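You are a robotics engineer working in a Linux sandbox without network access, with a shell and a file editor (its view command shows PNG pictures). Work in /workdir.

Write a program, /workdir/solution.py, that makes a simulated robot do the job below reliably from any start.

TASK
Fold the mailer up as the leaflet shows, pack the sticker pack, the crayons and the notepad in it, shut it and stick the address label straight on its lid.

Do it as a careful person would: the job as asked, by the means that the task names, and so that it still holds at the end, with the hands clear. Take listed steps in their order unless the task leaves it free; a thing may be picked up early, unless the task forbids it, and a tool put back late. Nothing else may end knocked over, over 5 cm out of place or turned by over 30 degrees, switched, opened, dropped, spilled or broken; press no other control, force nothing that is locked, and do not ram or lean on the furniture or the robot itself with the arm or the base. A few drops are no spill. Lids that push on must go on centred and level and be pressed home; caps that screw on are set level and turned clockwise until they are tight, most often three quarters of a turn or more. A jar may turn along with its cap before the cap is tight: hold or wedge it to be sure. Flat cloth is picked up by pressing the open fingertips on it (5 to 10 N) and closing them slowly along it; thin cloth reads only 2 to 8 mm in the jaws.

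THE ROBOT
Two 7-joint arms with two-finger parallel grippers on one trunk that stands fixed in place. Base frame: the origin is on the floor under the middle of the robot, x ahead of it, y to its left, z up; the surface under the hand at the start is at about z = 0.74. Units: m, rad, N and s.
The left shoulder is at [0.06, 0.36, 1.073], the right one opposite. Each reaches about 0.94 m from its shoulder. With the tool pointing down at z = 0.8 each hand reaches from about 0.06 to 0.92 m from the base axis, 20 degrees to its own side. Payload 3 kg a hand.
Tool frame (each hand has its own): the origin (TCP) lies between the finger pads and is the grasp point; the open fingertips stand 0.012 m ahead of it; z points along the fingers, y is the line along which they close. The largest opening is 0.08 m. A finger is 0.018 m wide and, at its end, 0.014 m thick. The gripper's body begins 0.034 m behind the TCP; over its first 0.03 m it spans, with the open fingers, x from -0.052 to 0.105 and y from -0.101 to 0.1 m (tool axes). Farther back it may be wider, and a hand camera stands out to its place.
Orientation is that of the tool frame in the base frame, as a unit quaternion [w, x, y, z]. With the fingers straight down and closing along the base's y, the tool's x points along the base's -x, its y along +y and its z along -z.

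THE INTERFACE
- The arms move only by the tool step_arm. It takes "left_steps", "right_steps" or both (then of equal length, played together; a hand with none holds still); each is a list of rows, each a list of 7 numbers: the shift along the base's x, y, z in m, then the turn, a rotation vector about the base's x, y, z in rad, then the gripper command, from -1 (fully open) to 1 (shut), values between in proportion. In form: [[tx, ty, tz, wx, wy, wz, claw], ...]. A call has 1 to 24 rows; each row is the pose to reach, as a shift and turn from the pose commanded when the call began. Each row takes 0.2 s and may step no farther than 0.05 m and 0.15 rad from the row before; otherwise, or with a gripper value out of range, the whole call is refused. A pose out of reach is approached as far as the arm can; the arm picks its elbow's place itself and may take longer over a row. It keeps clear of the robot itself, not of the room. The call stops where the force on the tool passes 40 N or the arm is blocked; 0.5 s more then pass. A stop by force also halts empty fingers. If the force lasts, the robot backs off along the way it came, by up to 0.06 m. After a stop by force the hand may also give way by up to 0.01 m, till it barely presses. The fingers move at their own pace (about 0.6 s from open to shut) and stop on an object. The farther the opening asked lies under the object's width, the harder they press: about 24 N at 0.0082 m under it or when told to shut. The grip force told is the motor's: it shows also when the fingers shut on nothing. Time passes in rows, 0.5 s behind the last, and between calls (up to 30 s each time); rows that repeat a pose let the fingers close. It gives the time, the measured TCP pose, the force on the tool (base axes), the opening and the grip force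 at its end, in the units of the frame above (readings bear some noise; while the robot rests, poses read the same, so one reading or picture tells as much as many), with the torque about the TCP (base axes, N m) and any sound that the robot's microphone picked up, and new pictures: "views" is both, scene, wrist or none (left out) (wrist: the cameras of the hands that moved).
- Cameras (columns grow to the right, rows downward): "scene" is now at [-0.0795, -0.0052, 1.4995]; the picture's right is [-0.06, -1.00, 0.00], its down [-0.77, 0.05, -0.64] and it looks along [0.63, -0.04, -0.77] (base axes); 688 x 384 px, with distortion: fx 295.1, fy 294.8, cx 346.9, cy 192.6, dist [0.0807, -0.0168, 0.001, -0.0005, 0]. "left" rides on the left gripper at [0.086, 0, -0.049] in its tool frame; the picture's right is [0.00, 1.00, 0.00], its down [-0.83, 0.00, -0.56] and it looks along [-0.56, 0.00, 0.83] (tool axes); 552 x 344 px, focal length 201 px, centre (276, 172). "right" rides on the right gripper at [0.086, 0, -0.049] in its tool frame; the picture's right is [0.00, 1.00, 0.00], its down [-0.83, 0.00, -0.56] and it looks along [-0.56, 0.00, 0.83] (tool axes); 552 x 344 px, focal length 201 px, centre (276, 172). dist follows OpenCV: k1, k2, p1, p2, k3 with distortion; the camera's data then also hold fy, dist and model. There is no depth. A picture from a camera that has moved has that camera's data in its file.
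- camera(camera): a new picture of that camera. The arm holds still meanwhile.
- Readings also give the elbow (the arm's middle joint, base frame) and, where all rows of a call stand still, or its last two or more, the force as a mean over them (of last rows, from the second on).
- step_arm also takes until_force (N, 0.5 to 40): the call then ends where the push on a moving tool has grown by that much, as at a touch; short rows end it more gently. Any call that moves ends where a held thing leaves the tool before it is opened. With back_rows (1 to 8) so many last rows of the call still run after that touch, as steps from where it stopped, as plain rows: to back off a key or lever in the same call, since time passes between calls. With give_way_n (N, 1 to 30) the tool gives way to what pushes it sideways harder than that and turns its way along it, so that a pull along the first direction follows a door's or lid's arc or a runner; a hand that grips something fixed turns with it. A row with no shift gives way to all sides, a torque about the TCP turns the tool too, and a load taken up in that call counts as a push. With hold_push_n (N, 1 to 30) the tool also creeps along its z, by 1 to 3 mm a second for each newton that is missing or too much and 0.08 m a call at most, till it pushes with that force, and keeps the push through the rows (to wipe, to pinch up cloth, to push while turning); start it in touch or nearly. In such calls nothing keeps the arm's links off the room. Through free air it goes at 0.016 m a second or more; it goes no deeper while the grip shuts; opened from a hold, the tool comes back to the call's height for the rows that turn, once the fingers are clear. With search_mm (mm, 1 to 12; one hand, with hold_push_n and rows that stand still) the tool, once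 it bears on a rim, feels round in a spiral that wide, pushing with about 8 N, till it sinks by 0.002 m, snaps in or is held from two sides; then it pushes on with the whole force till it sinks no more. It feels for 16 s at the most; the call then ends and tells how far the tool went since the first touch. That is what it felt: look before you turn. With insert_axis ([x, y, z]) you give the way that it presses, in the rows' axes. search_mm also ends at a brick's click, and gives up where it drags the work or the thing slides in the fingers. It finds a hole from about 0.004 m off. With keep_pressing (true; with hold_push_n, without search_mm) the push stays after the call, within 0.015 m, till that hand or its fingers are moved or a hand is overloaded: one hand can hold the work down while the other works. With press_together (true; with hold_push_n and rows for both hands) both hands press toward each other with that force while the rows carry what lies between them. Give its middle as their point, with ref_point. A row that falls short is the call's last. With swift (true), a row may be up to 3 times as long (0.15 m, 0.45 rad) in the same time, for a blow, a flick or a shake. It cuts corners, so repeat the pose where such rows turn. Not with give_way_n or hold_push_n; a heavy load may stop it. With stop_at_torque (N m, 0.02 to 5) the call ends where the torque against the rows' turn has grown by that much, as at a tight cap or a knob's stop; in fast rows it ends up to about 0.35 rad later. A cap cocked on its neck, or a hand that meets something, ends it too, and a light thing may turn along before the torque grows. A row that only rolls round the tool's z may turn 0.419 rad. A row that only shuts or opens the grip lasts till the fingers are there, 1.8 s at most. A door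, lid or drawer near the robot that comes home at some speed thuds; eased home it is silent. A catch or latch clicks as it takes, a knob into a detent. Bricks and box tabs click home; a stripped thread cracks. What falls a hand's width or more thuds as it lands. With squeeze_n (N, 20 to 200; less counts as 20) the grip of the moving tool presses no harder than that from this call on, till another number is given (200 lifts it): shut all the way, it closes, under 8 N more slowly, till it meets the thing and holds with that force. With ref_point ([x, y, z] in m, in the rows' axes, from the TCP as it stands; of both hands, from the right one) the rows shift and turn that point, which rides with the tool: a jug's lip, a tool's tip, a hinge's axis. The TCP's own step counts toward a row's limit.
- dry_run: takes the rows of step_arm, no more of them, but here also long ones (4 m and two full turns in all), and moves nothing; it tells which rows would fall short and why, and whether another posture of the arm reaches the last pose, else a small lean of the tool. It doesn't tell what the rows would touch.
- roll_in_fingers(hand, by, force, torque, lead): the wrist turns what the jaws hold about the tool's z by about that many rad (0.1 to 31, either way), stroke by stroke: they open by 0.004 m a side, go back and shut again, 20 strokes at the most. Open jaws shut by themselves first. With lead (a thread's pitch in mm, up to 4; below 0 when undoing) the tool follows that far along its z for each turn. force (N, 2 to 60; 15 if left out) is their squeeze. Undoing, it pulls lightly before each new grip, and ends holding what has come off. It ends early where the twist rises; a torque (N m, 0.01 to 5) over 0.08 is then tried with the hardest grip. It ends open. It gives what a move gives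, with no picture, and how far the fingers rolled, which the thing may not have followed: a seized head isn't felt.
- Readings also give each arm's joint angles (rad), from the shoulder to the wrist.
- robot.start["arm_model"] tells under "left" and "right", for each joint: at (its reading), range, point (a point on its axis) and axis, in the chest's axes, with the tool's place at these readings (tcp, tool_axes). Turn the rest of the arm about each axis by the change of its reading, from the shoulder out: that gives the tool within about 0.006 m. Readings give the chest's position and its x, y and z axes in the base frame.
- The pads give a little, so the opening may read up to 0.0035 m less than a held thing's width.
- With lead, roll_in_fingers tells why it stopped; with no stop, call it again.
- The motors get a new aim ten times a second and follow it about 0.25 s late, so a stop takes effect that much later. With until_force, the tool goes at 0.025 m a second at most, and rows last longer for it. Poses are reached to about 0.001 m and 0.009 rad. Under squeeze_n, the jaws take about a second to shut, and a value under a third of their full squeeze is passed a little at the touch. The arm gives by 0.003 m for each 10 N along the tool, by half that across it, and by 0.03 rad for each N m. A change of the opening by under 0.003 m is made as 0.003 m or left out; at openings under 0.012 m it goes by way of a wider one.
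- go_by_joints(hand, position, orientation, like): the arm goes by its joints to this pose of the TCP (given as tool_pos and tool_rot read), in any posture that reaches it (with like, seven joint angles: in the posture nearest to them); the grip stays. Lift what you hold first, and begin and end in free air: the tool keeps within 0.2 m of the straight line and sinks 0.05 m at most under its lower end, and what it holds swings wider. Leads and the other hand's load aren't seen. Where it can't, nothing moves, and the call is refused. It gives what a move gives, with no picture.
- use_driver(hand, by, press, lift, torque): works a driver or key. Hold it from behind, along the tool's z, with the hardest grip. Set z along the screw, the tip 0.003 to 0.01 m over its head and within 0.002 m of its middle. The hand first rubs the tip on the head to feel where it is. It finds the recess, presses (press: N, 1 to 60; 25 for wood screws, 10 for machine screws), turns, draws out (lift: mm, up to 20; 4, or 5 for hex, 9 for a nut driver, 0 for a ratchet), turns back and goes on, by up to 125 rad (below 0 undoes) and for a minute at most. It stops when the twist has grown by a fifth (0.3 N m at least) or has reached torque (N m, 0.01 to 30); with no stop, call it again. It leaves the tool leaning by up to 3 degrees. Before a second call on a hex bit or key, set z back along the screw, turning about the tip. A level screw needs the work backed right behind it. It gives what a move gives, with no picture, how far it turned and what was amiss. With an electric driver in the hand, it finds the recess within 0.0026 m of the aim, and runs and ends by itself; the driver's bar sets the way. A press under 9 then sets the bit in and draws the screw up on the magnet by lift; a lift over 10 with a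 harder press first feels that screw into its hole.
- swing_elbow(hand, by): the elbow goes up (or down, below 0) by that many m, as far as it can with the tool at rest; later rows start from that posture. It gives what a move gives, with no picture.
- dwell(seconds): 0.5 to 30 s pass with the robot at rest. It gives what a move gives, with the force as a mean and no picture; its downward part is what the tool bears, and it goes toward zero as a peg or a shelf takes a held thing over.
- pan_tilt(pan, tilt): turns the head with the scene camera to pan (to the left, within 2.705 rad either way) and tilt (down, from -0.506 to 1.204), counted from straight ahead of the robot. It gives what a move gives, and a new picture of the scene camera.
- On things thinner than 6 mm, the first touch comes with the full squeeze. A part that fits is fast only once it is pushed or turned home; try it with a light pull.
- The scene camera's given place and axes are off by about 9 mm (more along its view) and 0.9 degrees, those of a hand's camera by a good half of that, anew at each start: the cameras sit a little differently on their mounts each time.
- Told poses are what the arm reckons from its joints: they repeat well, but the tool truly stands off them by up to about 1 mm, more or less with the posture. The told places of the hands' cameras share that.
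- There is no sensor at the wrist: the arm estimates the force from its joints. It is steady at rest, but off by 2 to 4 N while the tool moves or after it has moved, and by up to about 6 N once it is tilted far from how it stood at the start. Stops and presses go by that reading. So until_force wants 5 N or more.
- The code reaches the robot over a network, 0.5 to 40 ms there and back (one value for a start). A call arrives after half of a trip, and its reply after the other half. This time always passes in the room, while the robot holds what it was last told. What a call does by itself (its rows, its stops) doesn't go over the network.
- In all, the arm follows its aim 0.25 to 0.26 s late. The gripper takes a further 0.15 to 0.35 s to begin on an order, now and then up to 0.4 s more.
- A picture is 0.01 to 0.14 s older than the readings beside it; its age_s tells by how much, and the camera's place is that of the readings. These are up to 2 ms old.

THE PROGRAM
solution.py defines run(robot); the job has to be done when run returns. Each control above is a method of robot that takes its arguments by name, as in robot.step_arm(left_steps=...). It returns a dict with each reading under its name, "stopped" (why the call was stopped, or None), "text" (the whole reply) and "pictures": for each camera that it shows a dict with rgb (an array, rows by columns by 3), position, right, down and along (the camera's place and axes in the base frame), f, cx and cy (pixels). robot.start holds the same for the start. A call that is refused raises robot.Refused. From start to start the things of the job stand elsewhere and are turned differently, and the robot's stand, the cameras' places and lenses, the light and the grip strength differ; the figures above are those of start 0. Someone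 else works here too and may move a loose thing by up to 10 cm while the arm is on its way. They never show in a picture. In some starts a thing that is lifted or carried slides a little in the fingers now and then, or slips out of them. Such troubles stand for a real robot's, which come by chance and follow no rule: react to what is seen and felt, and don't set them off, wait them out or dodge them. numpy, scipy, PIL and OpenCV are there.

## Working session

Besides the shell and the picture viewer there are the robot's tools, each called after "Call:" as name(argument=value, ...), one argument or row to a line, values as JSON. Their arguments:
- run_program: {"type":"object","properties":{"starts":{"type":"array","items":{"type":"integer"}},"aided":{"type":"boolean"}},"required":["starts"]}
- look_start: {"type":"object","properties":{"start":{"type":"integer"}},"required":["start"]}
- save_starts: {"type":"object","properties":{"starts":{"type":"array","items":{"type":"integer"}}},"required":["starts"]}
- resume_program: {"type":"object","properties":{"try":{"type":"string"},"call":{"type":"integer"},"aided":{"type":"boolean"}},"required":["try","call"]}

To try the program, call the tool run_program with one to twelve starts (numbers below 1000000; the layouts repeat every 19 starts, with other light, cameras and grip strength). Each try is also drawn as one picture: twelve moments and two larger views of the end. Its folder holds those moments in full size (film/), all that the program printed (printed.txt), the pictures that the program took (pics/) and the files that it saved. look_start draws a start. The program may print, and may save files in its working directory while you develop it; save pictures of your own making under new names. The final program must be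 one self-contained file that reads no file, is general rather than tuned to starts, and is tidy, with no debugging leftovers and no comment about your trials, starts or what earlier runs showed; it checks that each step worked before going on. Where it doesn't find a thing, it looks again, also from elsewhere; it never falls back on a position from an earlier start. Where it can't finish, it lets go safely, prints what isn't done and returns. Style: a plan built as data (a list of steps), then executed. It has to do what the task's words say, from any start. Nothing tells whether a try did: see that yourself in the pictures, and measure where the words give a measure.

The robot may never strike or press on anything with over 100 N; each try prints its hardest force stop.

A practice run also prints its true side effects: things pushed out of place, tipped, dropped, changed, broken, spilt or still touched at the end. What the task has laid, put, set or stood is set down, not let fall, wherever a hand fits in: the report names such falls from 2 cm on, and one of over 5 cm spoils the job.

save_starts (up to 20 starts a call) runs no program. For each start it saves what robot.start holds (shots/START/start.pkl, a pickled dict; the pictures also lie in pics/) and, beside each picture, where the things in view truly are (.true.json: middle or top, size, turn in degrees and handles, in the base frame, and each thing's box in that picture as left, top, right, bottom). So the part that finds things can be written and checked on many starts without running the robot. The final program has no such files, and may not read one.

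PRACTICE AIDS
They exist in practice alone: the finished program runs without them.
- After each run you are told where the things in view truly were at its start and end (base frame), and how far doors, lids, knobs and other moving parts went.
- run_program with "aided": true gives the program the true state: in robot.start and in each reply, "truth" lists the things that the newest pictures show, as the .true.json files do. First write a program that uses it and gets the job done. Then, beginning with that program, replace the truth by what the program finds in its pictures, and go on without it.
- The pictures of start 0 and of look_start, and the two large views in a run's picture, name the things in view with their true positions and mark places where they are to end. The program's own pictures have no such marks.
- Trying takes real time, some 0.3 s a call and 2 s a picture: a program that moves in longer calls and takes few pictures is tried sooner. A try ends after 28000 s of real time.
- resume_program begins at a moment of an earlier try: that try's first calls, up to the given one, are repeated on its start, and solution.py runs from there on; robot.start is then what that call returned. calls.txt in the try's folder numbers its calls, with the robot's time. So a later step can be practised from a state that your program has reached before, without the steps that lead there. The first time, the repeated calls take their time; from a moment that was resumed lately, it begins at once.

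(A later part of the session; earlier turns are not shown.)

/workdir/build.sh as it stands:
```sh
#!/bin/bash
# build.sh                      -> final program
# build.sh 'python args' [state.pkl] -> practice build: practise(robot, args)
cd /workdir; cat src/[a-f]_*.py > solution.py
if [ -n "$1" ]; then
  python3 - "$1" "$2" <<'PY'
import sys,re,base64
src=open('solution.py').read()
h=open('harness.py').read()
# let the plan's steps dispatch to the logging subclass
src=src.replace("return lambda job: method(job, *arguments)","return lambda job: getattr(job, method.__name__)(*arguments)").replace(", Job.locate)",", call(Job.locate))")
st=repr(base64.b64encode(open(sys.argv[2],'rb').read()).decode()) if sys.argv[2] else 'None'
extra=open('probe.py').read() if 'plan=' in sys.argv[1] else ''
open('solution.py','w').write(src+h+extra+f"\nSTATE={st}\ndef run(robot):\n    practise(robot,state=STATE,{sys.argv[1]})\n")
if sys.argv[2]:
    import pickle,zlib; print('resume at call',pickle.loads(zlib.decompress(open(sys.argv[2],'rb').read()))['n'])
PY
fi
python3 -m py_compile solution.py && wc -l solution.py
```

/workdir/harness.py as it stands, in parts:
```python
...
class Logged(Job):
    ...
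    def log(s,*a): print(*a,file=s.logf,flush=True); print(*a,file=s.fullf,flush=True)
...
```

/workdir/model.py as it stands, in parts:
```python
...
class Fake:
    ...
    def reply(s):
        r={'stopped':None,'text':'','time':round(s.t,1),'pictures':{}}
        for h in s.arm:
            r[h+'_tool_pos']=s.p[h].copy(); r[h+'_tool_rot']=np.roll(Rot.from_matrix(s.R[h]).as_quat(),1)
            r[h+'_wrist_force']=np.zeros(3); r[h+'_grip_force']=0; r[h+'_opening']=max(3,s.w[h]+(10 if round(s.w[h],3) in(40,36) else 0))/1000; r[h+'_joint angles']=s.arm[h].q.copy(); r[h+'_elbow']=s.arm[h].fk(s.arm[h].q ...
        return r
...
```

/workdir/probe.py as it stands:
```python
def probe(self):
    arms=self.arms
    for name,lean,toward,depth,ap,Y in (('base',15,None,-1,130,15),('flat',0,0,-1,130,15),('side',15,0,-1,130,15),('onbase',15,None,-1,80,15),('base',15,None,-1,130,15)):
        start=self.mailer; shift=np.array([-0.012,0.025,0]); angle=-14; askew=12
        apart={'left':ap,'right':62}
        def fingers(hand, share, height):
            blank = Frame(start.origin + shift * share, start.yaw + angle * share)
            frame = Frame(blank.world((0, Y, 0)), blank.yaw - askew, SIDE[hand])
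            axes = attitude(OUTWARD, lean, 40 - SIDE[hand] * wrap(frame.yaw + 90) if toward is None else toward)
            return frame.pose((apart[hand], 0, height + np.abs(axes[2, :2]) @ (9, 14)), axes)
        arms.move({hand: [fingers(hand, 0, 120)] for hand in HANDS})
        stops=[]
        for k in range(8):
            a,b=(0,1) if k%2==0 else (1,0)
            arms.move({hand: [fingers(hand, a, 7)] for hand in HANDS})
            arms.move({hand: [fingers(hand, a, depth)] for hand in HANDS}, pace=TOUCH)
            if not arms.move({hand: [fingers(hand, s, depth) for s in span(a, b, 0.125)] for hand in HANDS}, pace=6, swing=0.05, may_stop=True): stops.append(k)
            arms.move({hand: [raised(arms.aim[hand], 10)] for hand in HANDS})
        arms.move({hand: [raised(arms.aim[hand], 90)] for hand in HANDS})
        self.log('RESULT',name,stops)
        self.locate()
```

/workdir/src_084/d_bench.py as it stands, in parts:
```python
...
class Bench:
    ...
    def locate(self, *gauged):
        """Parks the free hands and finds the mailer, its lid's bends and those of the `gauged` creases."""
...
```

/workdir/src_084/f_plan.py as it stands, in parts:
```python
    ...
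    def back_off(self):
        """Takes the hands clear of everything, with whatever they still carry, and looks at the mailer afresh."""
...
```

```bash
cd /workdir; cut -c1-200 runs/089_start126/log.txt | head -60
```

```text
== 0 probe (call 15, t=0)
48 t=59  l -129,49,8 F -1,-2,2 o0.0 | r 57,-0,6 F 1,-2,0 o0.0 g23 stopped in row 9 (left hand): the force on the tool passed its limit at 40 N (the readings 
RESULT base [7]
  #56 t=67 at 0.476,-0.164,34 [0.99]  || M[1,0,2 y0.2 t0] bw~1
61 t=73  l -127,42,37 F 0,-1,1 o0.0 g22 | r 61,2,7 F 1,0,-1 o0.0 g22  left hand out of reach, approached as far as the arm can: row 3 (row 3: the arm would meet the other arm; short by 0.029 m and 0.0
  TROUBLE a move was stopped: it fell short
END call 62 t=74 ['probe']
```

```bash
cd /workdir && python3 - <<'E'
s=open('probe.py').read()
s=s.replace("for name,lean,toward,depth,ap,Y in (('base',15,None,-1,130,15),('flat',0,0,-1,130,15),('side',15,0,-1,130,15),('onbase',15,None,-1,80,15),('base',15,None,-1,130,15)):",
 "for name,lean,toward,depth,ap,Y in (('base',15,None,-1,130,15),('side',15,0,-1,130,15),('wide',15,None,-1,185,15),('lean25',25,None,-1,130,15),('light',15,None,0.3,130,15),('base',15,None,-1,130,15)):")
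s=s.replace("range(8)","range(24)")
s=s.replace("        start=self.mailer;","      try:\n        start=self.mailer;")
s=s.replace("        self.locate()\n","        self.locate()\n      except Trouble as e:\n        self.log('RESULT',name,e); self.back_off()\n")
s=s.replace("stops.append(k)","stops.append((k,arms.reply['stopped'][:34] if arms.reply['stopped'] else 'short'))")
open('probe.py','w').write(s)
E
./build.sh "plan=[Step('probe',probe,None)],soft=False,tries=1" runs/084_start126/state01.pkl
```

```text
resume at call 15
1767 solution.py
```

Call:
resume_program(
  try="084_start126",
  call=15,
  aided=true,
)

```text
start 126: the program ran to its end; ended at 856 s after 645 calls; force stops 12, the hardest at 40 N; side effects: none; picture: runs/090_start126/film.png
truly, at the start (base frame, m): mailer middle [0.469, -0.167, 0.741], turned -54.0 degrees; sticker pack middle [0.52, 0.25, 0.752], turned 95.0 degrees; mailer inside top [0.472, -0.165, 0.743], turned -54.0 degrees; crayons middle [0.441, 0.242, 0.753], turned 97.0 degrees; notepad middle [0.6, 0.257, 0.752], turned 94.0 degrees; address label middle [0.611, -0.443, 0.815], turned -87.0 degrees; mailer right outer wall middle [0.545, -0.27, 0.741], turned to -0.0 degrees (shut 90.0, open 0.0); mailer right wall top middle [0.564, -0.296, 0.741], turned to 0.0 degrees (shut 90.0, open 0.0); mailer right back ear middle [0.611, -0.213, 0.741], turned to 0.0 degrees (shut 90.0, open 0.0); mailer right front ear middle [0.471, -0.316, 0.741], turned to -0.0 degrees (shut 90.0, open 0.0); mailer right inner wall middle [0.583, -0.321, 0.741], turned to 0.0 degrees (shut 90.0, open 0.0); mailer back wall middle [0.54, -0.115, 0.741], turned to -0.0 degrees (shut 90.0, open 0.0); mailer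 front wall middle [0.398, -0.219, 0.741], turned to 0.0 degrees (shut 90.0, open 0.0); mailer right lid wing middle [0.675, -0.15, 0.741], turned to 0.0 degrees (shut 90.0, open 0.0); mailer lid middle [0.609, -0.064, 0.741], turned to -0.0 degrees (shut 90.0, open 0.0); mailer left outer wall middle [0.393, -0.065, 0.741], turned to -0.0 degrees (shut 90.0, open 0.0)
truly, at the end (base frame, m): mailer middle [0.617, -0.055, 0.742], turned -121.0 degrees; sticker pack middle [0.52, 0.25, 0.752], turned 95.0 degrees; mailer inside top [0.621, -0.057, 0.743], turned -121.0 degrees; crayons middle [0.441, 0.242, 0.753], turned 97.0 degrees; notepad middle [0.6, 0.257, 0.752], turned 94.0 degrees; address label middle [0.611, -0.443, 0.815], turned -87.0 degrees; order tray middle [0.519, 0.249, 0.745], turned 95.0 degrees; label feeder middle [0.652, -0.441, 0.777], turned -87.0 degrees; mailer right inner wall middle [0.518, -0.219, 0.742], turned to -0.0 degrees (shut 90.0, open 0.0); mailer right wall top middle [0.535, -0.192, 0.742], turned to 0.4 degrees (shut 90.0, open 0.0); mailer left front ear middle [0.606, 0.094, 0.742], turned to 0.2 degrees (shut 90.0, open 0.0); mailer right outer wall middle [0.551, -0.164, 0.742], turned to 0.0 degrees (shut 90.0, open 0.0); mailer right back ear middle [0.629, -0.203, 0.742], turned to 0.1 degrees (shut 90.0, open 0.0); mailer right front ear middle [0.48, -0.114, 0.742], turned to 0.0 degrees (shut 90.0, open 0.0); mailer right lid wing middle [0.712, -0.238, 0.742], turned to 0.1 degrees (shut 90.0, open 0.0); mailer left inner wall middle [0.716, 0.109, 0.742], turned to 0.1 degrees (shut 90.0, open 0.0)
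truly, parts that move: mailer right outer wall turns from 90 (shut) to 0 (open) degrees: -0 at the start, -0 to 0.1 on the way, 0 at the end; mailer right wall top turns from 90 (shut) to 0 (open) degrees: 0 at the start, 0 to 0.7 on the way, 0.4 at the end; mailer right back ear turns from 90 (shut) to 0 (open) degrees: 0 at the start, 0 to 0.1 on the way, 0.1 at the end; mailer right front ear turns from 90 (shut) to 0 (open) degrees: -0 at the start, -0 to 0.1 on the way, 0 at the end; mailer right inner wall turns from 90 (shut) to 0 (open) degrees: 0 at the start, 0 to 0 on the way, -0 at the end; mailer back wall turns from 90 (shut) to 0 (open) degrees: -0 at the start, -0 to -0 on the way, -0 at the end; mailer front wall turns from 90 (shut) to 0 (open) degrees: 0 at the start, 0 to 0.2 on the way, 0.2 at the end; mailer right lid wing turns from 90 (shut) to 0 (open) degrees: 0 at the start, 0 to 0.2 on the way, 0.1 at the end
```

```bash
cd /workdir; cut -c1-220 runs/090_start126/log.txt | head -60
```

```text
== 0 probe (call 15, t=0)
20 t=22  l -139,72,8 F -1,-0,2 o0.0 | r 37,-6,7 F -1,-1,1 o0.0 g23 stopped in row 9 (left hand): the force on the tool passed its limit at 40 N (the readings 
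40 t=49  l -127,48,7 F -0,-1,4 o0.0 | r 59,1,6 F 2,-0,-2 o0.0 stopped in row 9 (right hand): the force on the tool passed its limit at 40 N (the reading 
48 t=59  l -129,52,7 F -1,-0,4 o0.0 | r 57,1,6 F 1,-1,-1 o0.0 stopped in row 9 (left hand): the force on the tool passed its limit at 40 N (the readings 
RESULT base [(0, 'stopped in row 9 (left hand): the '), (5, 'stopped in row 9 (right hand): the'), (7, 'stopped in row 9 (left hand): the ')]
  #120 t=153 at 0.491,-0.166,32 [0.98]  || M[1,1,2 y0.1 t0] bw~1
132 t=169  l -135,64,6 F 2,-2,4 o0.0 g22 | r 45,-5,6 F 0,-5,7 o0.0 stopped in row 7 (right hand): the force on the tool passed its limit at 40 N (the reading 
140 t=180  l -129,50,6 F -1,-1,-1 o0.0 g22 | r 57,-0,6 F 0,1,-1 o0.0 stopped in row 9 (right hand): the force on the tool passed its limit at 40 N (the reading 
148 t=189  l -138,71,6 F -2,0,4 o0.0 g22 | r 38,-7,6 F -1,-1,1 o0.0 stopped in row 5 (right hand): the force on the tool passed its limit at 40 N (the reading 
164 t=210  l -136,64,6 F 2,-1,2 o0.0 g22 | r 44,-4,6 F 1,-2,0 o0.0 stopped in row 6 (right hand): the force on the tool passed its limit at 40 N (the reading 
188 t=242  l -134,58,6 F -2,0,2 o0.0 g23 | r 50,-2,6 F 1,-6,12 o0.0 stopped in row 8 (right hand): the force on the tool passed its limit at 40 N (the reading 
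196 t=251  l -140,75,6 F -0,-2,4 o0.0 g22 | r 33,-9,6 F 1,-2,2 o0.0 stopped in row 3 (right hand): the force on the tool passed its limit at 40 N (the reading 
212 t=272  l -140,74,6 F -0,1,3 o0.0 g22 | r 33,-8,6 F -0,-0,1 o0.0 stopped in row 4 (right hand): the force on the tool passed its limit at 40 N (the reading 
RESULT side [(1, 'stopped in row 7 (right hand): the'), (3, 'stopped in row 9 (right hand): the'), (5, 'stopped in row 5 (right hand): the'), (9, 'stopped in row 6 (right hand): the'), (15, 'stopped in row 8 (right hand)
  #228 t=290 at 0.511,-0.091,-8 [0.2, 0.99]  || M[0,1,2 y0.3 t0]
256 t=328  l -186,76,6 F -5,-7,18 o2.9 | r 42,-20,7 F -0,-1,2 o0.0 g24 stopped in row 5 (left hand): the force on the tool passed its limit at 40 N (the readings 
RESULT wide [(5, 'stopped in row 5 (left hand): the ')]
  #336 t=432 at 0.553,-0.081,-14 [0.98]  || M[-1,1,2 y-0.5 t0] bw~-1
364 t=470  l -131,47,9 F 0,-2,1 o1.9 | r 56,-4,10 F 0,-1,-1 o0.0 g22 stopped in row 9 (left hand): the force on the tool passed its limit at 40 N (the readings 
RESULT lean25 [(5, 'stopped in row 9 (left hand): the ')]
  #444 t=576 at 0.571,-0.068,-26 [0.97]  || M[-1,1,2 y0.3 t0] bw~-1
RESULT light []
  #552 t=714 at 0.588,-0.057,-31 [0.98]  || M[-0,1,2 y0.0 t0] bw~-1
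RESULT base []
  #660 t=856 at 0.616,-0.055,-31 [0.98]  || M[-0,1,2 y-0.0 t0] bw~1
END call 660 t=856 []
```

```bash
cd /workdir && cat src/b_model.py src/c_eyes.py
```

```text
# ---------------------------------------------------------------- the blank

CARD = 3.0
SPRUNG, LATCHED = (56, 48, 62), (90, 84, 96)     # a rolled side's three bends without and with its tabs in
SHUT = {"lid": 90.0, "tuck flap": 90.0}
Rim = namedtuple("Rim", "numbers points outward")


class Panel:
    """A convex piece of the blank. It hangs on its parent by a crease through `pivot` and points `outward`."""

    def __init__(self, parent, pivot, outward, outline):
        self.parent, self.pivot, self.outward = parent, np.array(pivot, float), outward
        self.outline = cv2.convexHull(np.float32(outline))[:, 0].astype(float)
        self.sides = np.roll(self.outline, -1, axis=0) - self.outline
        normals = self.sides[:, ::-1] * (1, -1) / np.linalg.norm(self.sides, axis=1, keepdims=True)
        self.bounds = normals, (normals * self.outline).sum(1)


def _flap(parent, pivot, outward, half_outline):
    """A flap that is symmetric about its middle; the outline is given as (along the crease, outward)."""
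    across, out = heading(outward - 90)[:2], heading(outward)[:2]
    return Panel(parent, pivot, outward, [pivot + s * a * across + b * out for a, b in half_outline for s in (1, -1)])


def _blank():
    """The panels in the blank's frame: X to the right, Y toward the lid, origin in the middle of the base."""
    panels = {
        "base": _flap(None, (0, 59.0), -90, [(98.3, 0), (98.3, 118)]),
        "front wall": _flap("base", (0, -59.0), -90, [(94.8, 0), (94.8, 58)]),
        "back wall": _flap("base", (0, 59.0), 90, [(94.8, 0), (94.8, 58.1)]),
        "lid": _flap("back wall", (0, 117.1), 90, [(88, 0), (88, 114.6)]),
        "tuck flap": _flap("lid", (0, 231.7), 90, [(83, 0), (83, 33), (77.5, 43.5), (70, 49), (61, 51.3)]),
    }
    ear = np.array([(94.8, 61.7), (146, 61.7), (150, 66), (150, 99), (125.5, 112.7), (94.8, 115)])
    wing = np.array([(87, 117.5), (94, 119), (105.5, 126), (117.5, 137.5), (128.5, 153), (136, 167.5), (136, 207.5), (87, 225)])
    for hand, s in SIDE.items():
        out = 90 - 90 * s
        panels.update({
            hand + " front ear": Panel("front wall", (94.8 * s, -88), out, ear * (s, -1)),
            hand + " back ear": Panel("back wall", (94.8 * s, 88), out, ear * (s, 1)),
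            hand + " lid wing": Panel("lid", (87.0 * s, 170), out, wing * (s, 1)),
            hand + " outer wall": _flap("base", (98.3 * s, 0), out, [(60, 0), (60, 58.1)]),
            hand + " wall top": _flap(hand + " outer wall", (156.4 * s, 0), out, [(56, 0), (56, 6.7)]),
            hand + " inner wall": _flap(hand + " wall top", (163.1 * s, 0), out, [(56, 0), (53.2, 55.6)]),
        })
    return panels


def _rim():
    """Points every few mm along the sides of all panels."""
    rows = [(number, corner + side * (k + 0.5) / count, normal)
            for number, panel in enumerate(PANELS.values())
            for corner, side, normal in zip(panel.outline, panel.sides, panel.bounds[0])
            for count in [int(np.linalg.norm(side) / 7)] for k in range(count)]
    return Rim(*map(np.array, zip(*rows)))


PANELS = _blank()
RIM = _rim()
SPOTS = RIM.numbers[::4], np.column_stack([RIM.points - 5 * RIM.outward, np.full(len(RIM.points), CARD / 2)])[::4]


def lineage(name):
    """A panel and all those that it hangs on."""
    return [name] + lineage(PANELS[name].parent) if name else []


def side_bends(hand, state):
    return {f"{hand} {name}": angle for name, angle in zip(("outer wall", "wall top", "inner wall"), state)}


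def possible_bends(name):
    """The ways in which a crease may stand; the three creases of a side go together, and so do lid and tuck flap."""
    if name == "tuck flap":
        return [{"lid": float(lid), name: flap} for lid in span(0, 72, 6) for flap in (0.0, 30.0, 55.0)] + [dict(SHUT)]
    if "outer wall" in name:
        return [side_bends(name.split()[0], state) for state in ((0, 0, 0), (20, 0, 0), (40, 0, 0), SPRUNG, LATCHED)]
    return [{name: float(angle)} for angle in span(0, {"base": 36, "lid": 90}.get(name, 102), 6)]


def fold(angles):
    """For each panel the rotation and shift that take its flat coordinates to the folded ones.

    The base's own angle is how far the mailer has rocked back over its rear crease.
    """
    placed = {}
    for name, panel in PANELS.items():
        pivot = np.array([*panel.pivot, CARD / 2])
        own = turn(heading(panel.outward - 90), angles.get(name, 0.0))
        axes, shift = placed.get(panel.parent, (np.eye(3), np.zeros(3)))
        placed[name] = (axes @ own, shift + axes @ (pivot - own @ pivot))
    return placed


# ---------------------------------------------------------------- seeing

WOOD = np.array([200.0, 177.0, 128.0])      # the table top in white light
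LABEL = np.array([60.0, 85.0])
Item = namedtuple("Item", "size colour")
ITEMS = {
    "sticker pack": Item((50, 100, 17), lambda r, g, b: (b < 0.56 * g) & (r > 0.95 * g) & (r < 1.3 * g)),
    "crayons": Item((46, 98, 18), lambda r, g, b: (r < 0.86 * g - 4) & (b > r) & (b < 1.1 * g)),
    "notepad": Item((50, 76, 16), lambda r, g, b: (b > 1.14 * g + 4) & (b > 1.05 * r) & (r > g + 2)),
}
LOW, OVER_TRAY, OVER_FEEDER = range(3)
MOUNT_SPREAD = np.array([5.0, 5.0, 10.0, 0.5, 0.5, 0.5])     # mm and degrees that a camera may sit off


def white_balance(picture):
    """The gains that give the table its true colour in a picture that mostly shows the table."""
    colours = cv2.blur(np.float32(picture["rgb"]), (5, 5))[::3, ::3].reshape(-1, 3)
    yellowness = colours[:, 1] - colours[:, 2]
    return WOOD / np.median(colours[yellowness >= np.percentile(yellowness, 88)], axis=0)


class View:
    """A white-balanced picture and its camera. `mount` corrects the camera's told place and axes."""

    def __init__(self, camera, picture, mount, gains):
        self.camera = camera
        self.told_place = np.array(picture["position"], float)
        self.told_axes = Rotation.from_matrix(np.transpose([picture[k] for k in ("right", "down", "along")])).as_matrix()
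        self.focal = np.array([picture["f"], picture.get("fy", picture["f"])])
        self.centre = np.array([picture["cx"], picture["cy"]])
        self.lens = np.array(picture.get("dist", np.zeros(5)), float)
        self.remount(mount)
        self.rgb = np.float32(picture["rgb"] * gains)
        self.size = np.array(self.rgb.shape[1::-1])
        self.red, self.green, self.blue = cv2.split(cv2.GaussianBlur(self.rgb, (0, 0), 0.8))
        self.light = (self.red + self.green + self.blue) / 3 + 10
        self.magenta = 0.68 * self.red + 0.32 * self.blue - self.green      # zero on wood and on all greys
        self.pink = np.float32((self.magenta > 0.075 * self.light) & (self.red > self.blue * 0.92)
                               & (0.35 * self.red + 0.65 * self.blue - self.green > 0.035 * self.light))
        self.wood = np.float32((self.blue < 0.86 * self.green) & (self.blue > 0.45 * self.green)
                               & (self.red > self.green) & (self.light > 55)) * (1 - self.pink)

    def remount(self, mount):
        self.place = self.told_place + self.told_axes @ mount[:3] / 1000
        self.axes = self.told_axes @ cv2.Rodrigues(np.radians(mount[3:]))[0]

    def _distort(self, flat):
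        k1, k2, p1, p2, k3 = self.lens
        x, y = flat[..., 0], flat[..., 1]
        r = np.minimum(x * x + y * y, 2.5)
        bulge = 1 + r * (k1 + r * (k2 + r * k3))
        return np.stack([x * bulge + 2 * p1 * x * y + p2 * (r + 2 * x * x), y * bulge + 2 * p2 * x * y + p1 * (r + 2 * y * y)], -1)

    def project(self, points):
        seen = (points - self.place) @ self.axes
        return self.centre + self.focal * self._distort(seen[..., :2] / np.maximum(seen[..., 2:], 1e-4))

    def rays(self, pixels):
        flat = goal = (pixels - self.centre) / self.focal
        for _ in range(6 if self.lens.any() else 0):
            flat = flat + goal - self._distort(flat)
        return np.concatenate([flat, np.ones_like(flat[..., :1])], -1) @ self.axes.T

    def at_height(self, pixels, z):
        rays = self.rays(np.asarray(pixels, float))
        return self.place + rays * (z - self.place[2]) / np.minimum(rays[..., 2:], -1e-3)

    def shows(self, pixels, margin=0):
        return ((pixels >= margin) & (pixels <= self.size - 1 - margin)).all(-1)

    @staticmethod
    def sample(image, pixels):
        return map_coordinates(image, [pixels[..., 1], pixels[..., 0]], order=1, prefilter=False)


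def panels_met(view, frame, placed, pixels):
    """For each pixel, the number of the nearest panel that its ray meets, or -1."""
    eye, rays = frame.local(view.place), view.rays(pixels) @ frame.axes
    nearest, met = np.full(len(rays), np.inf), np.full(len(rays), -1)
    for number, (name, (axes, shift)) in enumerate(placed.items()):
        start, along = (eye - shift) @ axes, rays @ axes
        way = (CARD * (start[2] > CARD / 2) - start[2]) / (along[:, 2] + 1e-12)
        normals, limits = PANELS[name].bounds
        inside = ((start[:2] + way[:, None] * along[:, :2]) @ normals.T <= limits).all(1) & (way > 0) & (way < nearest)
        nearest[inside], met[inside] = way[inside], number
    return met


def place_points(frame, placed, numbers, points):
    """Where points of the flat blank lie in the room, each on the panel with its number."""
    axes, shifts = (np.array(part) for part in zip(*placed.values()))
    return frame.world(np.einsum("nij,nj->ni", axes[numbers], points) + shifts[numbers])


class Outline:
    """The points of the mailer's rim that stand against the background in a view, and where the view has them."""

    def __init__(self, view, frame, bends, reach):
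        self.view, placed = view, fold(bends)
        eye = frame.local(view.place)
        faces = np.array([CARD * ((eye - shift) @ axes[:, 2] > CARD / 2) for axes, shift in placed.values()])
        numbers, points = RIM.numbers, np.column_stack([RIM.points, faces[RIM.numbers]])
        pixels, ahead, beyond = (view.project(place_points(frame, placed, numbers, points + np.pad(step, ((0, 0), (0, 1)))))
                                 for step in (0 * RIM.outward, RIM.outward[:, ::-1] * (1, -1), RIM.outward))
        normals = (ahead - pixels)[:, ::-1] * (1, -1)
        normals /= np.linalg.norm(normals, axis=1, keepdims=True) + 1e-9
        normals *= np.sign(((beyond - pixels) * normals).sum(1, keepdims=True))
        keep = view.shows(pixels, reach + 3)
        keep &= view.sample(view.pink + view.wood, pixels - 3 * normals) > 0.5        # else something hides it
        for offset, on_card in ((-2.0, True), (1.5, False), (4.0, False)):
            keep &= (panels_met(view, frame, placed, pixels + offset * normals) >= 0) == on_card
        self.numbers, self.points, self.normals = numbers[keep], points[keep], normals[keep]
        self.offsets = self._edge_offsets(pixels[keep], reach)
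        self.found = np.isfinite(self.offsets)
        self.goals = pixels[keep] + np.nan_to_num(self.offsets)[:, None] * self.normals

    def _edge_offsets(self, pixels, reach):
        """How far along its normal each point finds the end of the pink; nan where it finds none."""
        view, steps = self.view, np.arange(-reach, reach + 0.1, 0.5)
        def along(image, offset):
            return view.sample(image, pixels[:, None] + (steps + offset)[None, :, None] * self.normals[:, None])
        drop = along(view.magenta, -1) - along(view.magenta, 1)
        edge = (along(view.pink, -2) > 0.5) & (along(view.pink, 2.5) < 0.5) & (drop > 3)
        best = np.clip(np.argmax(drop * edge / (1 + (steps / reach) ** 2), axis=1), 1, len(steps) - 2)
        before, peak, after = (drop[np.arange(len(pixels)), best + k] for k in (-1, 0, 1))
        offsets = steps[best] + 0.25 * np.clip((after - before) / np.maximum(2 * peak - before - after, 1e-3), -2, 2)
        return np.where(edge.any(1), offsets, np.nan)

    def misses(self, frame, placed):
        pixels = self.view.project(place_points(frame, placed, self.numbers, self.points))
        return ((pixels - self.goals) * self.normals).sum(1)[self.found]


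def fit_mailer(views, frame, bends, free=(), mounts=None, reaches=(10, 6, 3, 2)):
    """Fits the mailer's place, the `free` bends and, if given, the cameras' `mounts` to its outline in the views.

    Gives the frame, the bends and the share of the outline that then lies where it should.
    """
    cameras = sorted(mounts or ())
    def state(values):
        for k, camera in enumerate(cameras):
            mounts[camera] = values[3 + len(free):][6 * k:6 * k + 6] * MOUNT_SPREAD
        for view in views if cameras else ():
            view.remount(mounts[view.camera])
        return frame.moved(*values[:3]), {**bends, **{n: float(bends.get(n, 0) + v) for n, v in zip(free, values[3:])}}
    def misses(values):
        moved, bent = state(values)
        placed = fold(bent)
        return np.concatenate([*(outline.misses(moved, placed) for outline in outlines), values * stiffness])
    stiffness = np.array([0.01] * 3 + [0.1] * len(free) + [1.0] * 6 * len(cameras))
    values = np.zeros(len(stiffness))
    for reach in reaches:
        outlines = [Outline(view, *state(values), reach) for view in views]
        miss = misses(values)
        slopes = np.transpose([(misses(values + 0.01 * unit) - miss) / 0.01 for unit in np.eye(len(values))])
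        step = np.zeros(len(values))
        for _ in range(6):
            weights = 1 / (1 + ((miss + slopes @ step) / (0.25 * reach)) ** 2)
            weights[-len(values):] = 1
            step = -np.linalg.solve(slopes.T * weights @ slopes, slopes.T * weights @ miss)
        values = values + step
    hits = np.sum(np.abs(misses(values)[:-len(values)]) < 1.2)
    return (*state(values), hits / max(60, sum(len(outline.found) for outline in outlines)))


def search_mailer(views, near, bends, shift, angle):
    """The frame, up to `shift` mm and `angle` degrees from `near`, at which most of the mailer falls on pink."""
    points = place_points(Frame((0, 0, 0), 0), fold(bends), *SPOTS)
    for shifts, angles in ((span(-shift, shift, 20), span(-angle, angle, 10)), (span(-18, 18, 6), span(-9, 9, 3))):
        offsets = np.array([(dx, dy, 0) for dx in shifts for dy in shifts])
        scores = np.zeros((len(angles), len(offsets)))
        for k, degrees in enumerate(angles):
            spots = near.moved(0, 0, degrees).world(1000 * points) + offsets[:, None] / 1000
            for view in views:
                pixels = view.project(spots)
                scores[k] += np.where(view.shows(pixels), view.sample(view.pink, pixels), 0.6).sum(1)
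        k, j = np.unravel_index(scores.argmax(), scores.shape)
        near = near.moved(*offsets[j, :2], angles[k])
    return near


def gauge_bend(views, frame, bends, name):
    """Of the ways in which a crease may stand, that in which the panels best match the shades of the views."""
    ways = possible_bends(name)
    placings = [fold({**bends, **way}) for way in ways]
    carried = np.flatnonzero([bool(ways[0].keys() & lineage(panel)) for panel in PANELS])
    rim = np.isin(RIM.numbers, carried)
    costs = np.zeros(len(ways))
    for view in views:
        swept = view.project(np.vstack([place_points(frame, placed, RIM.numbers[rim], np.pad(RIM.points[rim], ((0, 0), (0, 1))))
                                        for placed in placings]))
        low, high = np.clip([swept.min(0) - 4, swept.max(0) + 4], 0, view.size - 1)
        stride = max(1.0, np.sqrt(np.prod(high - low) / 2500))
        pixels = np.mgrid[low[0]:high[0]:stride, low[1]:high[1]:stride].reshape(2, -1).T
        if view.camera in HANDS:        # what is neither card nor table low in the picture may be the hand's own fingers
            pixels = pixels[(view.sample(view.pink + view.wood, pixels) > 0.5) | (pixels[:, 1] < 0.66 * view.size[1])]
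        pink, shade = view.sample(view.pink, pixels) > 0.5, np.log(view.sample(view.light, pixels))
        for k, placed in enumerate(placings):
            met = panels_met(view, frame, placed, pixels)
            on = pink & (met >= 0)
            means = np.bincount(met[on], shade[on], len(PANELS)) / np.maximum(np.bincount(met[on], minlength=len(PANELS)), 1)
            costs[k] += np.sum(pink != (met >= 0)) + np.minimum(((shade[on] - means[met[on]]) / 0.4) ** 2, 1).sum()
    return ways[costs.argmin()]


def stray_share(view, frame, bends):
    """The share of the mailer's visible spots that fall well out on the bare table. Panels seen edge on don't count."""
    spots, lifted = (place_points(frame, fold(bends), SPOTS[0], SPOTS[1] + height * UP) for height in (0, 1000))
    distances = np.linalg.norm(spots - view.place, axis=1)
    facing = np.abs(((lifted - spots) * (spots - view.place)).sum(1)) > 0.25 * distances
    pixels, pixel_size = view.project(spots[facing]), 1000 * distances[facing] / view.focal[0]
    bare = np.sum(view.sample(cv2.distanceTransform(np.uint8(view.wood), cv2.DIST_L2, 3) - 1, pixels) * pixel_size > 3)
    return bare / max(bare + view.sample(view.pink, pixels).sum(), 30)


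def find_table_edge(views, y):
    """The x of the table's front edge near that y, where its bright top ends."""
    xs, ys = np.arange(0.15, 0.55, 0.001), np.linspace(y - 0.3, y + 0.3, 121)
    found = []
    for view in views:
        pixels = view.project(np.stack(np.broadcast_arrays(xs[:, None], ys, TABLE), -1))
        green = view.sample(view.green, pixels)
        usable = view.shows(pixels, 2) & (view.sample(cv2.dilate(view.pink, np.ones((7, 7))), pixels) == 0)
        both = usable[6:] & usable[:-6] & (view.sample(view.wood, pixels)[6:] > 0)
        rise = np.sum((green[6:] - green[:-6]) * both, 1) / np.maximum(both.sum(1), 30)
        if rise.max() > 25:
            near = (np.abs(np.arange(len(rise)) - rise.argmax()) < 5) & (rise > rise.max() / 2)
            found.append(np.average(xs[3:-3][near], weights=rise[near]))
    agreed = [x for x in found if abs(x - np.median(found)) < 0.006]
    return np.mean(agreed) if len(agreed) > max(1, len(found) / 2) else None


def item_pixels(view, item):
    """The largest patch of an item's colour."""
    mask = np.uint8(item.colour(view.red, view.green, view.blue) & (view.light > 22))
    count, patches = cv2.connectedComponents(cv2.dilate(mask, np.ones((3, 3))))
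    sizes = np.bincount(patches[mask > 0], minlength=count)
    return np.argwhere((patches == sizes.argmax()) & (mask > 0))[:, ::-1]


def find_item(view, item, floor, tolerance):
    """The frame of the top of a boxed item that lies at the height `floor`, with Y along it; None if it isn't seen."""
    pixels = item_pixels(view, item)
    if len(pixels) < 40:
        return None
    directions = np.array([heading(a)[:2] for a in range(0, 360, 15)]).T
    extents = (pixels @ directions).max(0)
    corners = np.array([(x, y, z) for x in (-0.5, 0.5) for y in (-0.5, 0.5) for z in (-1, 0)]) * item.size
    middle = Frame(view.at_height(pixels.mean(0), floor + item.size[2] / 1000), 0)
    def misses(values):
        miss = (view.project(middle.moved(*values).world(corners)) @ directions).max(0) - extents
        return miss - np.clip(np.median(miss), -1, 2)       # blur thins or thickens a patch all round
    best = min((least_squares(misses, (0, 0, yaw), loss="soft_l1", max_nfev=20) for yaw in (-60, 0, 60)), key=lambda fit: fit.cost)
    millimetres = np.abs(best.fun).mean() * 1000 * np.linalg.norm(middle.origin - view.place) / view.focal[0]
    return middle.moved(*best.x) if millimetres < tolerance else None


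def find_label(view, plane, reach, shade, start=-np.inf):
    """Where the label lies within `reach` mm of the origin of the frame `plane`: X, Y and its turn from Y. Else None.

    It is taken to be brighter than `shade`. What lies before Y = `start` is hidden.
    """
    steps = np.arange(-reach, reach + 1.0)
    pixels = view.project(plane.world(np.stack(np.broadcast_arrays(steps, steps[:, None], 0.0), -1)))
    whiteness = view.sample(np.minimum(view.green, 4 * view.blue - 3 * view.green) * (1 - view.pink), pixels)
    white = cv2.morphologyEx(np.uint8((whiteness > shade) & (steps[:, None] > start)), cv2.MORPH_CLOSE, np.ones((5, 5)))
    cv2.drawContours(white, cv2.findContours(white, cv2.RETR_EXTERNAL, cv2.CHAIN_APPROX_SIMPLE)[0], -1, 1, cv2.FILLED)
    solid = cv2.morphologyEx(white, cv2.MORPH_OPEN, cv2.getStructuringElement(cv2.MORPH_ELLIPSE, (25, 25)))
    for contour in cv2.findContours(solid, cv2.RETR_EXTERNAL, cv2.CHAIN_APPROX_NONE)[0]:
        outline = contour[:, 0] - reach
        middle, size, angle = cv2.minAreaRect(outline)
        width, length = size if abs(wrap(angle, 180)) < 45 else size[::-1]
        seen, angle = outline[outline[:, 1] > start + 4], wrap(angle, 90)
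        fits = abs(length - LABEL[1]) < 8 or (len(seen) < len(outline) and 35 < length < LABEL[1])
        if fits and abs(width - LABEL[0]) < 8 and cv2.contourArea(contour) > 0.8 * width * length:
            def misses(values):
                beyond = np.abs((seen - values[:2]) @ turn(UP, values[2])[:2, :2]) - values[3:] / 2
                return np.append(beyond.max(1), 0.1 * (values[3:] - LABEL))
            guess = (*(middle + (length - LABEL[1]) / 2 * heading(angle + 90)[:2]), angle, *LABEL)
            return tuple(least_squares(misses, guess, loss="cauchy", f_scale=0.7).x[:3])
    return None


class Room:
    """How far each place on the table is from the things that stand on it."""
    CELL = 0.004
    CORNER = np.array([0.15, -0.8])
    OVERHANG = 7.0      # mm of a thing's rim under which some view still sees bare table

    def __init__(self, views, edge, tray, label):
        cells = self.CORNER + self.CELL * np.stack(np.mgrid[:230, :400], -1)
        points = np.concatenate([cells, np.full_like(cells[..., :1], TABLE)], -1)
        bare = np.any([view.sample(view.wood + view.pink, view.project(points)) > 0.5 for view in views], axis=0)
        bare = cv2.morphologyEx(np.uint8(bare | (cells[..., 0] < edge + 0.015)), cv2.MORPH_CLOSE, np.ones((3, 3)))
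        bare = cv2.morphologyEx(bare, cv2.MORPH_OPEN, np.ones((7, 7))) > 0
        from_tray, from_label = (np.linalg.norm(cells - place[:2], axis=-1) for place in (tray, label))
        frees = np.logical_or.accumulate([bare & (from_tray > 0.075) & (from_label > 0.055), from_tray < 0.175, from_label < 0.14])
        self.gaps = [1000 * self.CELL * (distance_transform_edt(free) - distance_transform_edt(~free)) for free in frees]

    def gap(self, points, level):
        """Millimetres from each point (x, y) to the nearest thing that reaches up to that level."""
        cells = np.moveaxis((points - self.CORNER) / self.CELL, -1, 0)
        return map_coordinates(self.gaps[level], cells, order=0, mode="nearest") - self.OVERHANG
```

```bash
cd /workdir && diff <(cat src_084/[a-f]_*.py) <(cat src/[a-f]_*.py); cat sheet.py; ls start0/pics; python3 -m pyflakes --version 2>/dev/null
```

```text
1239,1240c1239,1240
<         for height in (12, 11, 10, 9):
<             roller((95, 22, 0), pace=2, rest=3, may_stop=True)
---
>         for start, height in (22, 12), (9, 9), (22, 10), (7, 7):     # begun low, the palm presses while the tabs sweep over the slots
>             roller((86, start, 18), (95, start, 0), pace=2, rest=3, may_stop=True)
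import sys,glob,os,json,numpy as np,cv2
run=sys.argv[1]
rows=[]
for d in sorted(glob.glob(f'runs/{run}_start*'),key=lambda s:int(s.split('start')[1])):
    lefts=sorted(glob.glob(d+'/pics/*_left.png'),key=lambda p:int(os.path.basename(p).split('_')[0]))
    # label close-up: last left picture taken from low above the lid; packed view: the last one taken from over the open box
    def pos(p):
        j=json.load(open(p[:-4]+'.json')); return j
    info=[(p,pos(p)) for p in lefts]
    lab=[p for p,j in info if j['position'][2]<1.0][-1]
    def purple(p):
        im=cv2.imread(p).astype(float); b,g,r=cv2.split(im)
        return ((b>1.14*g+4)&(b>1.05*r)&(r>g+2)).sum()
    cand=[p for p,j in info if j['position'][2]<0.97 and purple(p)>300]
    pk=cand[-1] if cand else lab
    ims=[cv2.resize(cv2.imread(p),(320,200),interpolation=cv2.INTER_AREA) for p in (pk,lab)]
    im=np.hstack(ims); cv2.putText(im,d.split('start')[1],(4,16),0,0.6,(0,255,255),2)
    rows.append(im)
while len(rows)%2: rows.append(np.zeros_like(rows[0]))
cv2.imwrite('tmp/sheet.png',np.vstack([np.hstack(rows[i:i+2]) for i in range(0,len(rows),2)]))
000_left.json
000_left.png
000_right.json
000_right.png
000_scene.json
000_scene.png
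```

```bash
cd /workdir && ./build.sh && cp solution.py solution_091.py && grep -n "practise\|truth\|pickle\|open(" solution.py; awk 'length>140' solution.py | wc -l
```

```text
1611 solution.py
2
```

Call:
run_program(
  starts=[141,142,143,144,145,146,147,148,149,150,151,152],
)

```text
start 141: the program ran to its end; ended at 840 s after 623 calls; force stops 0; side effects: none; picture: runs/091_start141/film.png
truly, at the start (base frame, m): mailer middle [0.491, -0.141, 0.741], turned -57.0 degrees; sticker pack middle [0.554, 0.26, 0.752], turned 98.0 degrees; mailer inside top [0.494, -0.139, 0.743], turned -57.0 degrees; crayons middle [0.475, 0.249, 0.753], turned 99.0 degrees; notepad middle [0.634, 0.27, 0.752], turned 96.0 degrees; address label middle [0.567, -0.448, 0.815], turned -118.0 degrees; mailer right outer wall middle [0.561, -0.248, 0.741], turned to -0.0 degrees (shut 90.0, open 0.0); mailer right front ear middle [0.485, -0.29, 0.741], turned to -0.0 degrees (shut 90.0, open 0.0); mailer front wall middle [0.417, -0.19, 0.741], turned to 0.0 degrees (shut 90.0, open 0.0); mailer right wall top middle [0.578, -0.275, 0.741], turned to 0.0 degrees (shut 90.0, open 0.0); mailer right inner wall middle [0.596, -0.301, 0.741], turned to 0.0 degrees (shut 90.0, open 0.0); mailer right back ear middle [0.63, -0.195, 0.741], turned to 0.0 degrees (shut 90.0, open 0.0); mailer back wall middle [0.564, -0.093, 0.741], turned to -0.0 degrees (shut 90.0, open 0.0); order tray middle [0.553, 0.259, 0.745], turned 98.0 degrees; mailer left front ear middle [0.352, -0.088, 0.741], turned to -0.0 degrees (shut 90.0, open 0.0); mailer left outer wall middle [0.421, -0.035, 0.741], turned to -0.0 degrees (shut 90.0, open 0.0)
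truly, at the end (base frame, m): address label middle [0.469, -0.068, 0.799], turned -87.0 degrees; order tray middle [0.552, 0.259, 0.745], turned 98.0 degrees; label feeder middle [0.604, -0.467, 0.777], turned -118.0 degrees; mailer left wall top middle [0.462, 0.045, 0.8], turned to 88.0 degrees (shut 90.0, open 0.0); mailer right wall top middle [0.471, -0.145, 0.8], turned to 89.4 degrees (shut 90.0, open 0.0); mailer left outer wall middle [0.462, 0.048, 0.771], turned to 89.5 degrees (shut 90.0, open 0.0); mailer right outer wall middle [0.471, -0.148, 0.771], turned to 89.5 degrees (shut 90.0, open 0.0); mailer left inner wall middle [0.462, 0.041, 0.771], turned to 91.3 degrees (shut 90.0, open 0.0); mailer right inner wall middle [0.471, -0.141, 0.771], turned to 89.9 degrees (shut 90.0, open 0.0); mailer lid middle [0.467, -0.05, 0.797], turned to 91.5 degrees (shut 90.0, open 0.0); mailer front wall middle [0.407, -0.053, 0.77], turned to 89.4 degrees (shut 90.0, open 0.0)
truly, parts that move: mailer right outer wall turns from 90 (shut) to 0 (open) degrees: -0 at the start, -0 to 90.4 on the way, 89.5 at the end; mailer right front ear turns from 90 (shut) to 0 (open) degrees: -0 at the start, -0 to 150 on the way, 89.5 at the end; mailer front wall turns from 90 (shut) to 0 (open) degrees: 0 at the start, -4.1 to 134 on the way, 89.4 at the end; mailer right wall top turns from 90 (shut) to 0 (open) degrees: 0 at the start, 0 to 99.2 on the way, 89.4 at the end; mailer right inner wall turns from 90 (shut) to 0 (open) degrees: 0 at the start, -0.2 to 110.2 on the way, 89.9 at the end; mailer right back ear turns from 90 (shut) to 0 (open) degrees: 0 at the start, -1 to 158 on the way, 89.5 at the end; mailer back wall turns from 90 (shut) to 0 (open)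 degrees: -0 at the start, -1.2 to 141 on the way, 90.8 at the end; mailer left front ear turns from 90 (shut) to 0 (open) degrees: -0 at the start, -0.1 to 150.6 on the way, 89.5 at the end
The mailer is packed, shut and labelled.

start 142: the program ran to its end; ended at 802 s after 613 calls; force stops 0; side effects: none; picture: runs/091_start142/film.png
truly, at the start (base frame, m): mailer middle [0.446, -0.116, 0.741], turned -67.0 degrees; sticker pack middle [0.495, 0.363, 0.752], turned -124.0 degrees; mailer inside top [0.45, -0.114, 0.743], turned -67.0 degrees; crayons middle [0.56, 0.319, 0.753], turned -122.0 degrees; notepad middle [0.427, 0.407, 0.752], turned -125.0 degrees; address label middle [0.554, -0.387, 0.815], turned -74.0 degrees; order tray middle [0.495, 0.362, 0.745], turned -124.0 degrees; mailer right outer wall middle [0.495, -0.234, 0.741], turned to -0.0 degrees (shut 90.0, open 0.0); mailer right wall top middle [0.508, -0.264, 0.741], turned to 0.0 degrees (shut 90.0, open 0.0); mailer right back ear middle [0.573, -0.194, 0.741], turned to 0.0 degrees (shut 90.0, open 0.0); mailer right inner wall middle [0.52, -0.293, 0.741], turned to 0.0 degrees (shut 90.0, open 0.0); mailer right front ear middle [0.413, -0.261, 0.741], turned to -0.0 degrees (shut 90.0, open 0.0); mailer back wall middle [0.528, -0.082, 0.741], turned to -0.0 degrees (shut 90.0, open 0.0); label feeder middle [0.593, -0.376, 0.777], turned -74.0 degrees; mailer front wall middle [0.365, -0.15, 0.741], turned to 0.0 degrees (shut 90.0, open 0.0); mailer right lid wing middle [0.65, -0.148, 0.741], turned to 0.0 degrees (shut 90.0, open 0.0)
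truly, at the end (base frame, m): address label middle [0.483, -0.038, 0.799], turned -89.0 degrees; order tray middle [0.495, 0.362, 0.745], turned -124.0 degrees; label feeder middle [0.595, -0.375, 0.777], turned -74.0 degrees; mailer left wall top middle [0.477, 0.077, 0.8], turned to 87.7 degrees (shut 90.0, open 0.0); mailer right wall top middle [0.48, -0.114, 0.8], turned to 89.9 degrees (shut 90.0, open 0.0); mailer left outer wall middle [0.477, 0.08, 0.771], turned to 89.5 degrees (shut 90.0, open 0.0); mailer right outer wall middle [0.48, -0.117, 0.771], turned to 89.5 degrees (shut 90.0, open 0.0); mailer left inner wall middle [0.477, 0.073, 0.771], turned to 91.6 degrees (shut 90.0, open 0.0); mailer right inner wall middle [0.48, -0.11, 0.771], turned to 89.4 degrees (shut 90.0, open 0.0); mailer lid middle [0.479, -0.018, 0.797], turned to 91.5 degrees (shut 90.0, open 0.0); mailer front wall middle [0.419, -0.02, 0.77], turned to 89.3 degrees (shut 90.0, open 0.0)
truly, parts that move: mailer right outer wall turns from 90 (shut) to 0 (open) degrees: -0 at the start, -0.1 to 90.4 on the way, 89.5 at the end; mailer right wall top turns from 90 (shut) to 0 (open) degrees: 0 at the start, -0.5 to 98.9 on the way, 89.9 at the end; mailer right back ear turns from 90 (shut) to 0 (open) degrees: 0 at the start, -11.3 to 157.3 on the way, 89.5 at the end; mailer right inner wall turns from 90 (shut) to 0 (open) degrees: 0 at the start, -0.1 to 108.4 on the way, 89.4 at the end; mailer right front ear turns from 90 (shut) to 0 (open) degrees: -0 at the start, -0.7 to 148.3 on the way, 89.5 at the end; mailer back wall turns from 90 (shut) to 0 (open) degrees: -0 at the start, -1.4 to 141.4 on the way, 90.8 at the end; mailer front wall turns from 90 (shut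) to 0 (open) degrees: 0 at the start, -4.4 to 134.5 on the way, 89.3 at the end; mailer right lid wing turns from 90 (shut) to 0 (open) degrees: 0 at the start, -10.9 to 167.3 on the way, 88.9 at the end
The mailer is packed, shut and labelled.

start 143: the program ran to its end; ended at 792 s after 586 calls; force stops 0; side effects: none; picture: runs/091_start143/film.png
truly, at the start (base frame, m): mailer middle [0.515, -0.077, 0.741], turned -82.0 degrees; sticker pack middle [0.507, 0.29, 0.752], turned -164.0 degrees; mailer inside top [0.519, -0.076, 0.743], turned -82.0 degrees; crayons middle [0.528, 0.214, 0.753], turned -163.0 degrees; notepad middle [0.484, 0.368, 0.752], turned -166.0 degrees; address label middle [0.578, -0.478, 0.815], turned -67.0 degrees; mailer right wall top middle [0.538, -0.235, 0.741], turned to 0.0 degrees (shut 90.0, open 0.0); mailer right outer wall middle [0.533, -0.203, 0.741], turned to -0.0 degrees (shut 90.0, open 0.0); mailer right inner wall middle [0.542, -0.267, 0.741], turned to 0.0 degrees (shut 90.0, open 0.0); order tray middle [0.507, 0.289, 0.745], turned -164.0 degrees; mailer right back ear middle [0.618, -0.184, 0.741], turned to 0.0 degrees (shut 90.0, open 0.0); mailer right front ear middle [0.446, -0.209, 0.741], turned to -0.0 degrees (shut 90.0, open 0.0); mailer back wall middle [0.602, -0.064, 0.741], turned to -0.0 degrees (shut 90.0, open 0.0); mailer right lid wing middle [0.704, -0.159, 0.741], turned to 0.0 degrees (shut 90.0, open 0.0); mailer front wall middle [0.428, -0.089, 0.741], turned to 0.0 degrees (shut 90.0, open 0.0); label feeder middle [0.616, -0.462, 0.777], turned -67.0 degrees
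truly, at the end (base frame, m): address label middle [0.472, -0.09, 0.799], turned -88.0 degrees; order tray middle [0.507, 0.289, 0.745], turned -164.0 degrees; label feeder middle [0.617, -0.462, 0.777], turned -67.0 degrees; mailer right wall top middle [0.473, -0.168, 0.8], turned to 89.7 degrees (shut 90.0, open 0.0); mailer left wall top middle [0.467, 0.023, 0.8], turned to 87.8 degrees (shut 90.0, open 0.0); mailer right outer wall middle [0.473, -0.171, 0.771], turned to 89.5 degrees (shut 90.0, open 0.0); mailer right inner wall middle [0.473, -0.164, 0.771], turned to 89.6 degrees (shut 90.0, open 0.0); mailer left outer wall middle [0.467, 0.026, 0.771], turned to 89.5 degrees (shut 90.0, open 0.0); mailer left inner wall middle [0.467, 0.019, 0.771], turned to 91.5 degrees (shut 90.0, open 0.0); mailer lid middle [0.47, -0.073, 0.797], turned to 91.5 degrees (shut 90.0, open 0.0); mailer front wall middle [0.41, -0.075, 0.77], turned to 89.3 degrees (shut 90.0, open 0.0)
truly, parts that move: mailer right wall top turns from 90 (shut) to 0 (open) degrees: 0 at the start, -0.5 to 99.3 on the way, 89.7 at the end; mailer right outer wall turns from 90 (shut) to 0 (open) degrees: -0 at the start, -0.1 to 90.4 on the way, 89.5 at the end; mailer right inner wall turns from 90 (shut) to 0 (open) degrees: 0 at the start, 0 to 106.7 on the way, 89.6 at the end; mailer right back ear turns from 90 (shut) to 0 (open) degrees: 0 at the start, -12.7 to 158.3 on the way, 89.5 at the end; mailer right front ear turns from 90 (shut) to 0 (open) degrees: -0 at the start, -0.8 to 151.3 on the way, 89.5 at the end; mailer back wall turns from 90 (shut) to 0 (open) degrees: -0 at the start, -1.7 to 142 on the way, 90.8 at the end; mailer right lid wing turns from 90 (shut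) to 0 (open) degrees: 0 at the start, -8.4 to 168.3 on the way, 91.2 at the end; mailer front wall turns from 90 (shut) to 0 (open) degrees: 0 at the start, -4.5 to 134.5 on the way, 89.3 at the end
The mailer is packed, shut and labelled.

start 144: the program ran to its end; ended at 774 s after 586 calls; force stops 0; side effects: none; picture: runs/091_start144/film.png
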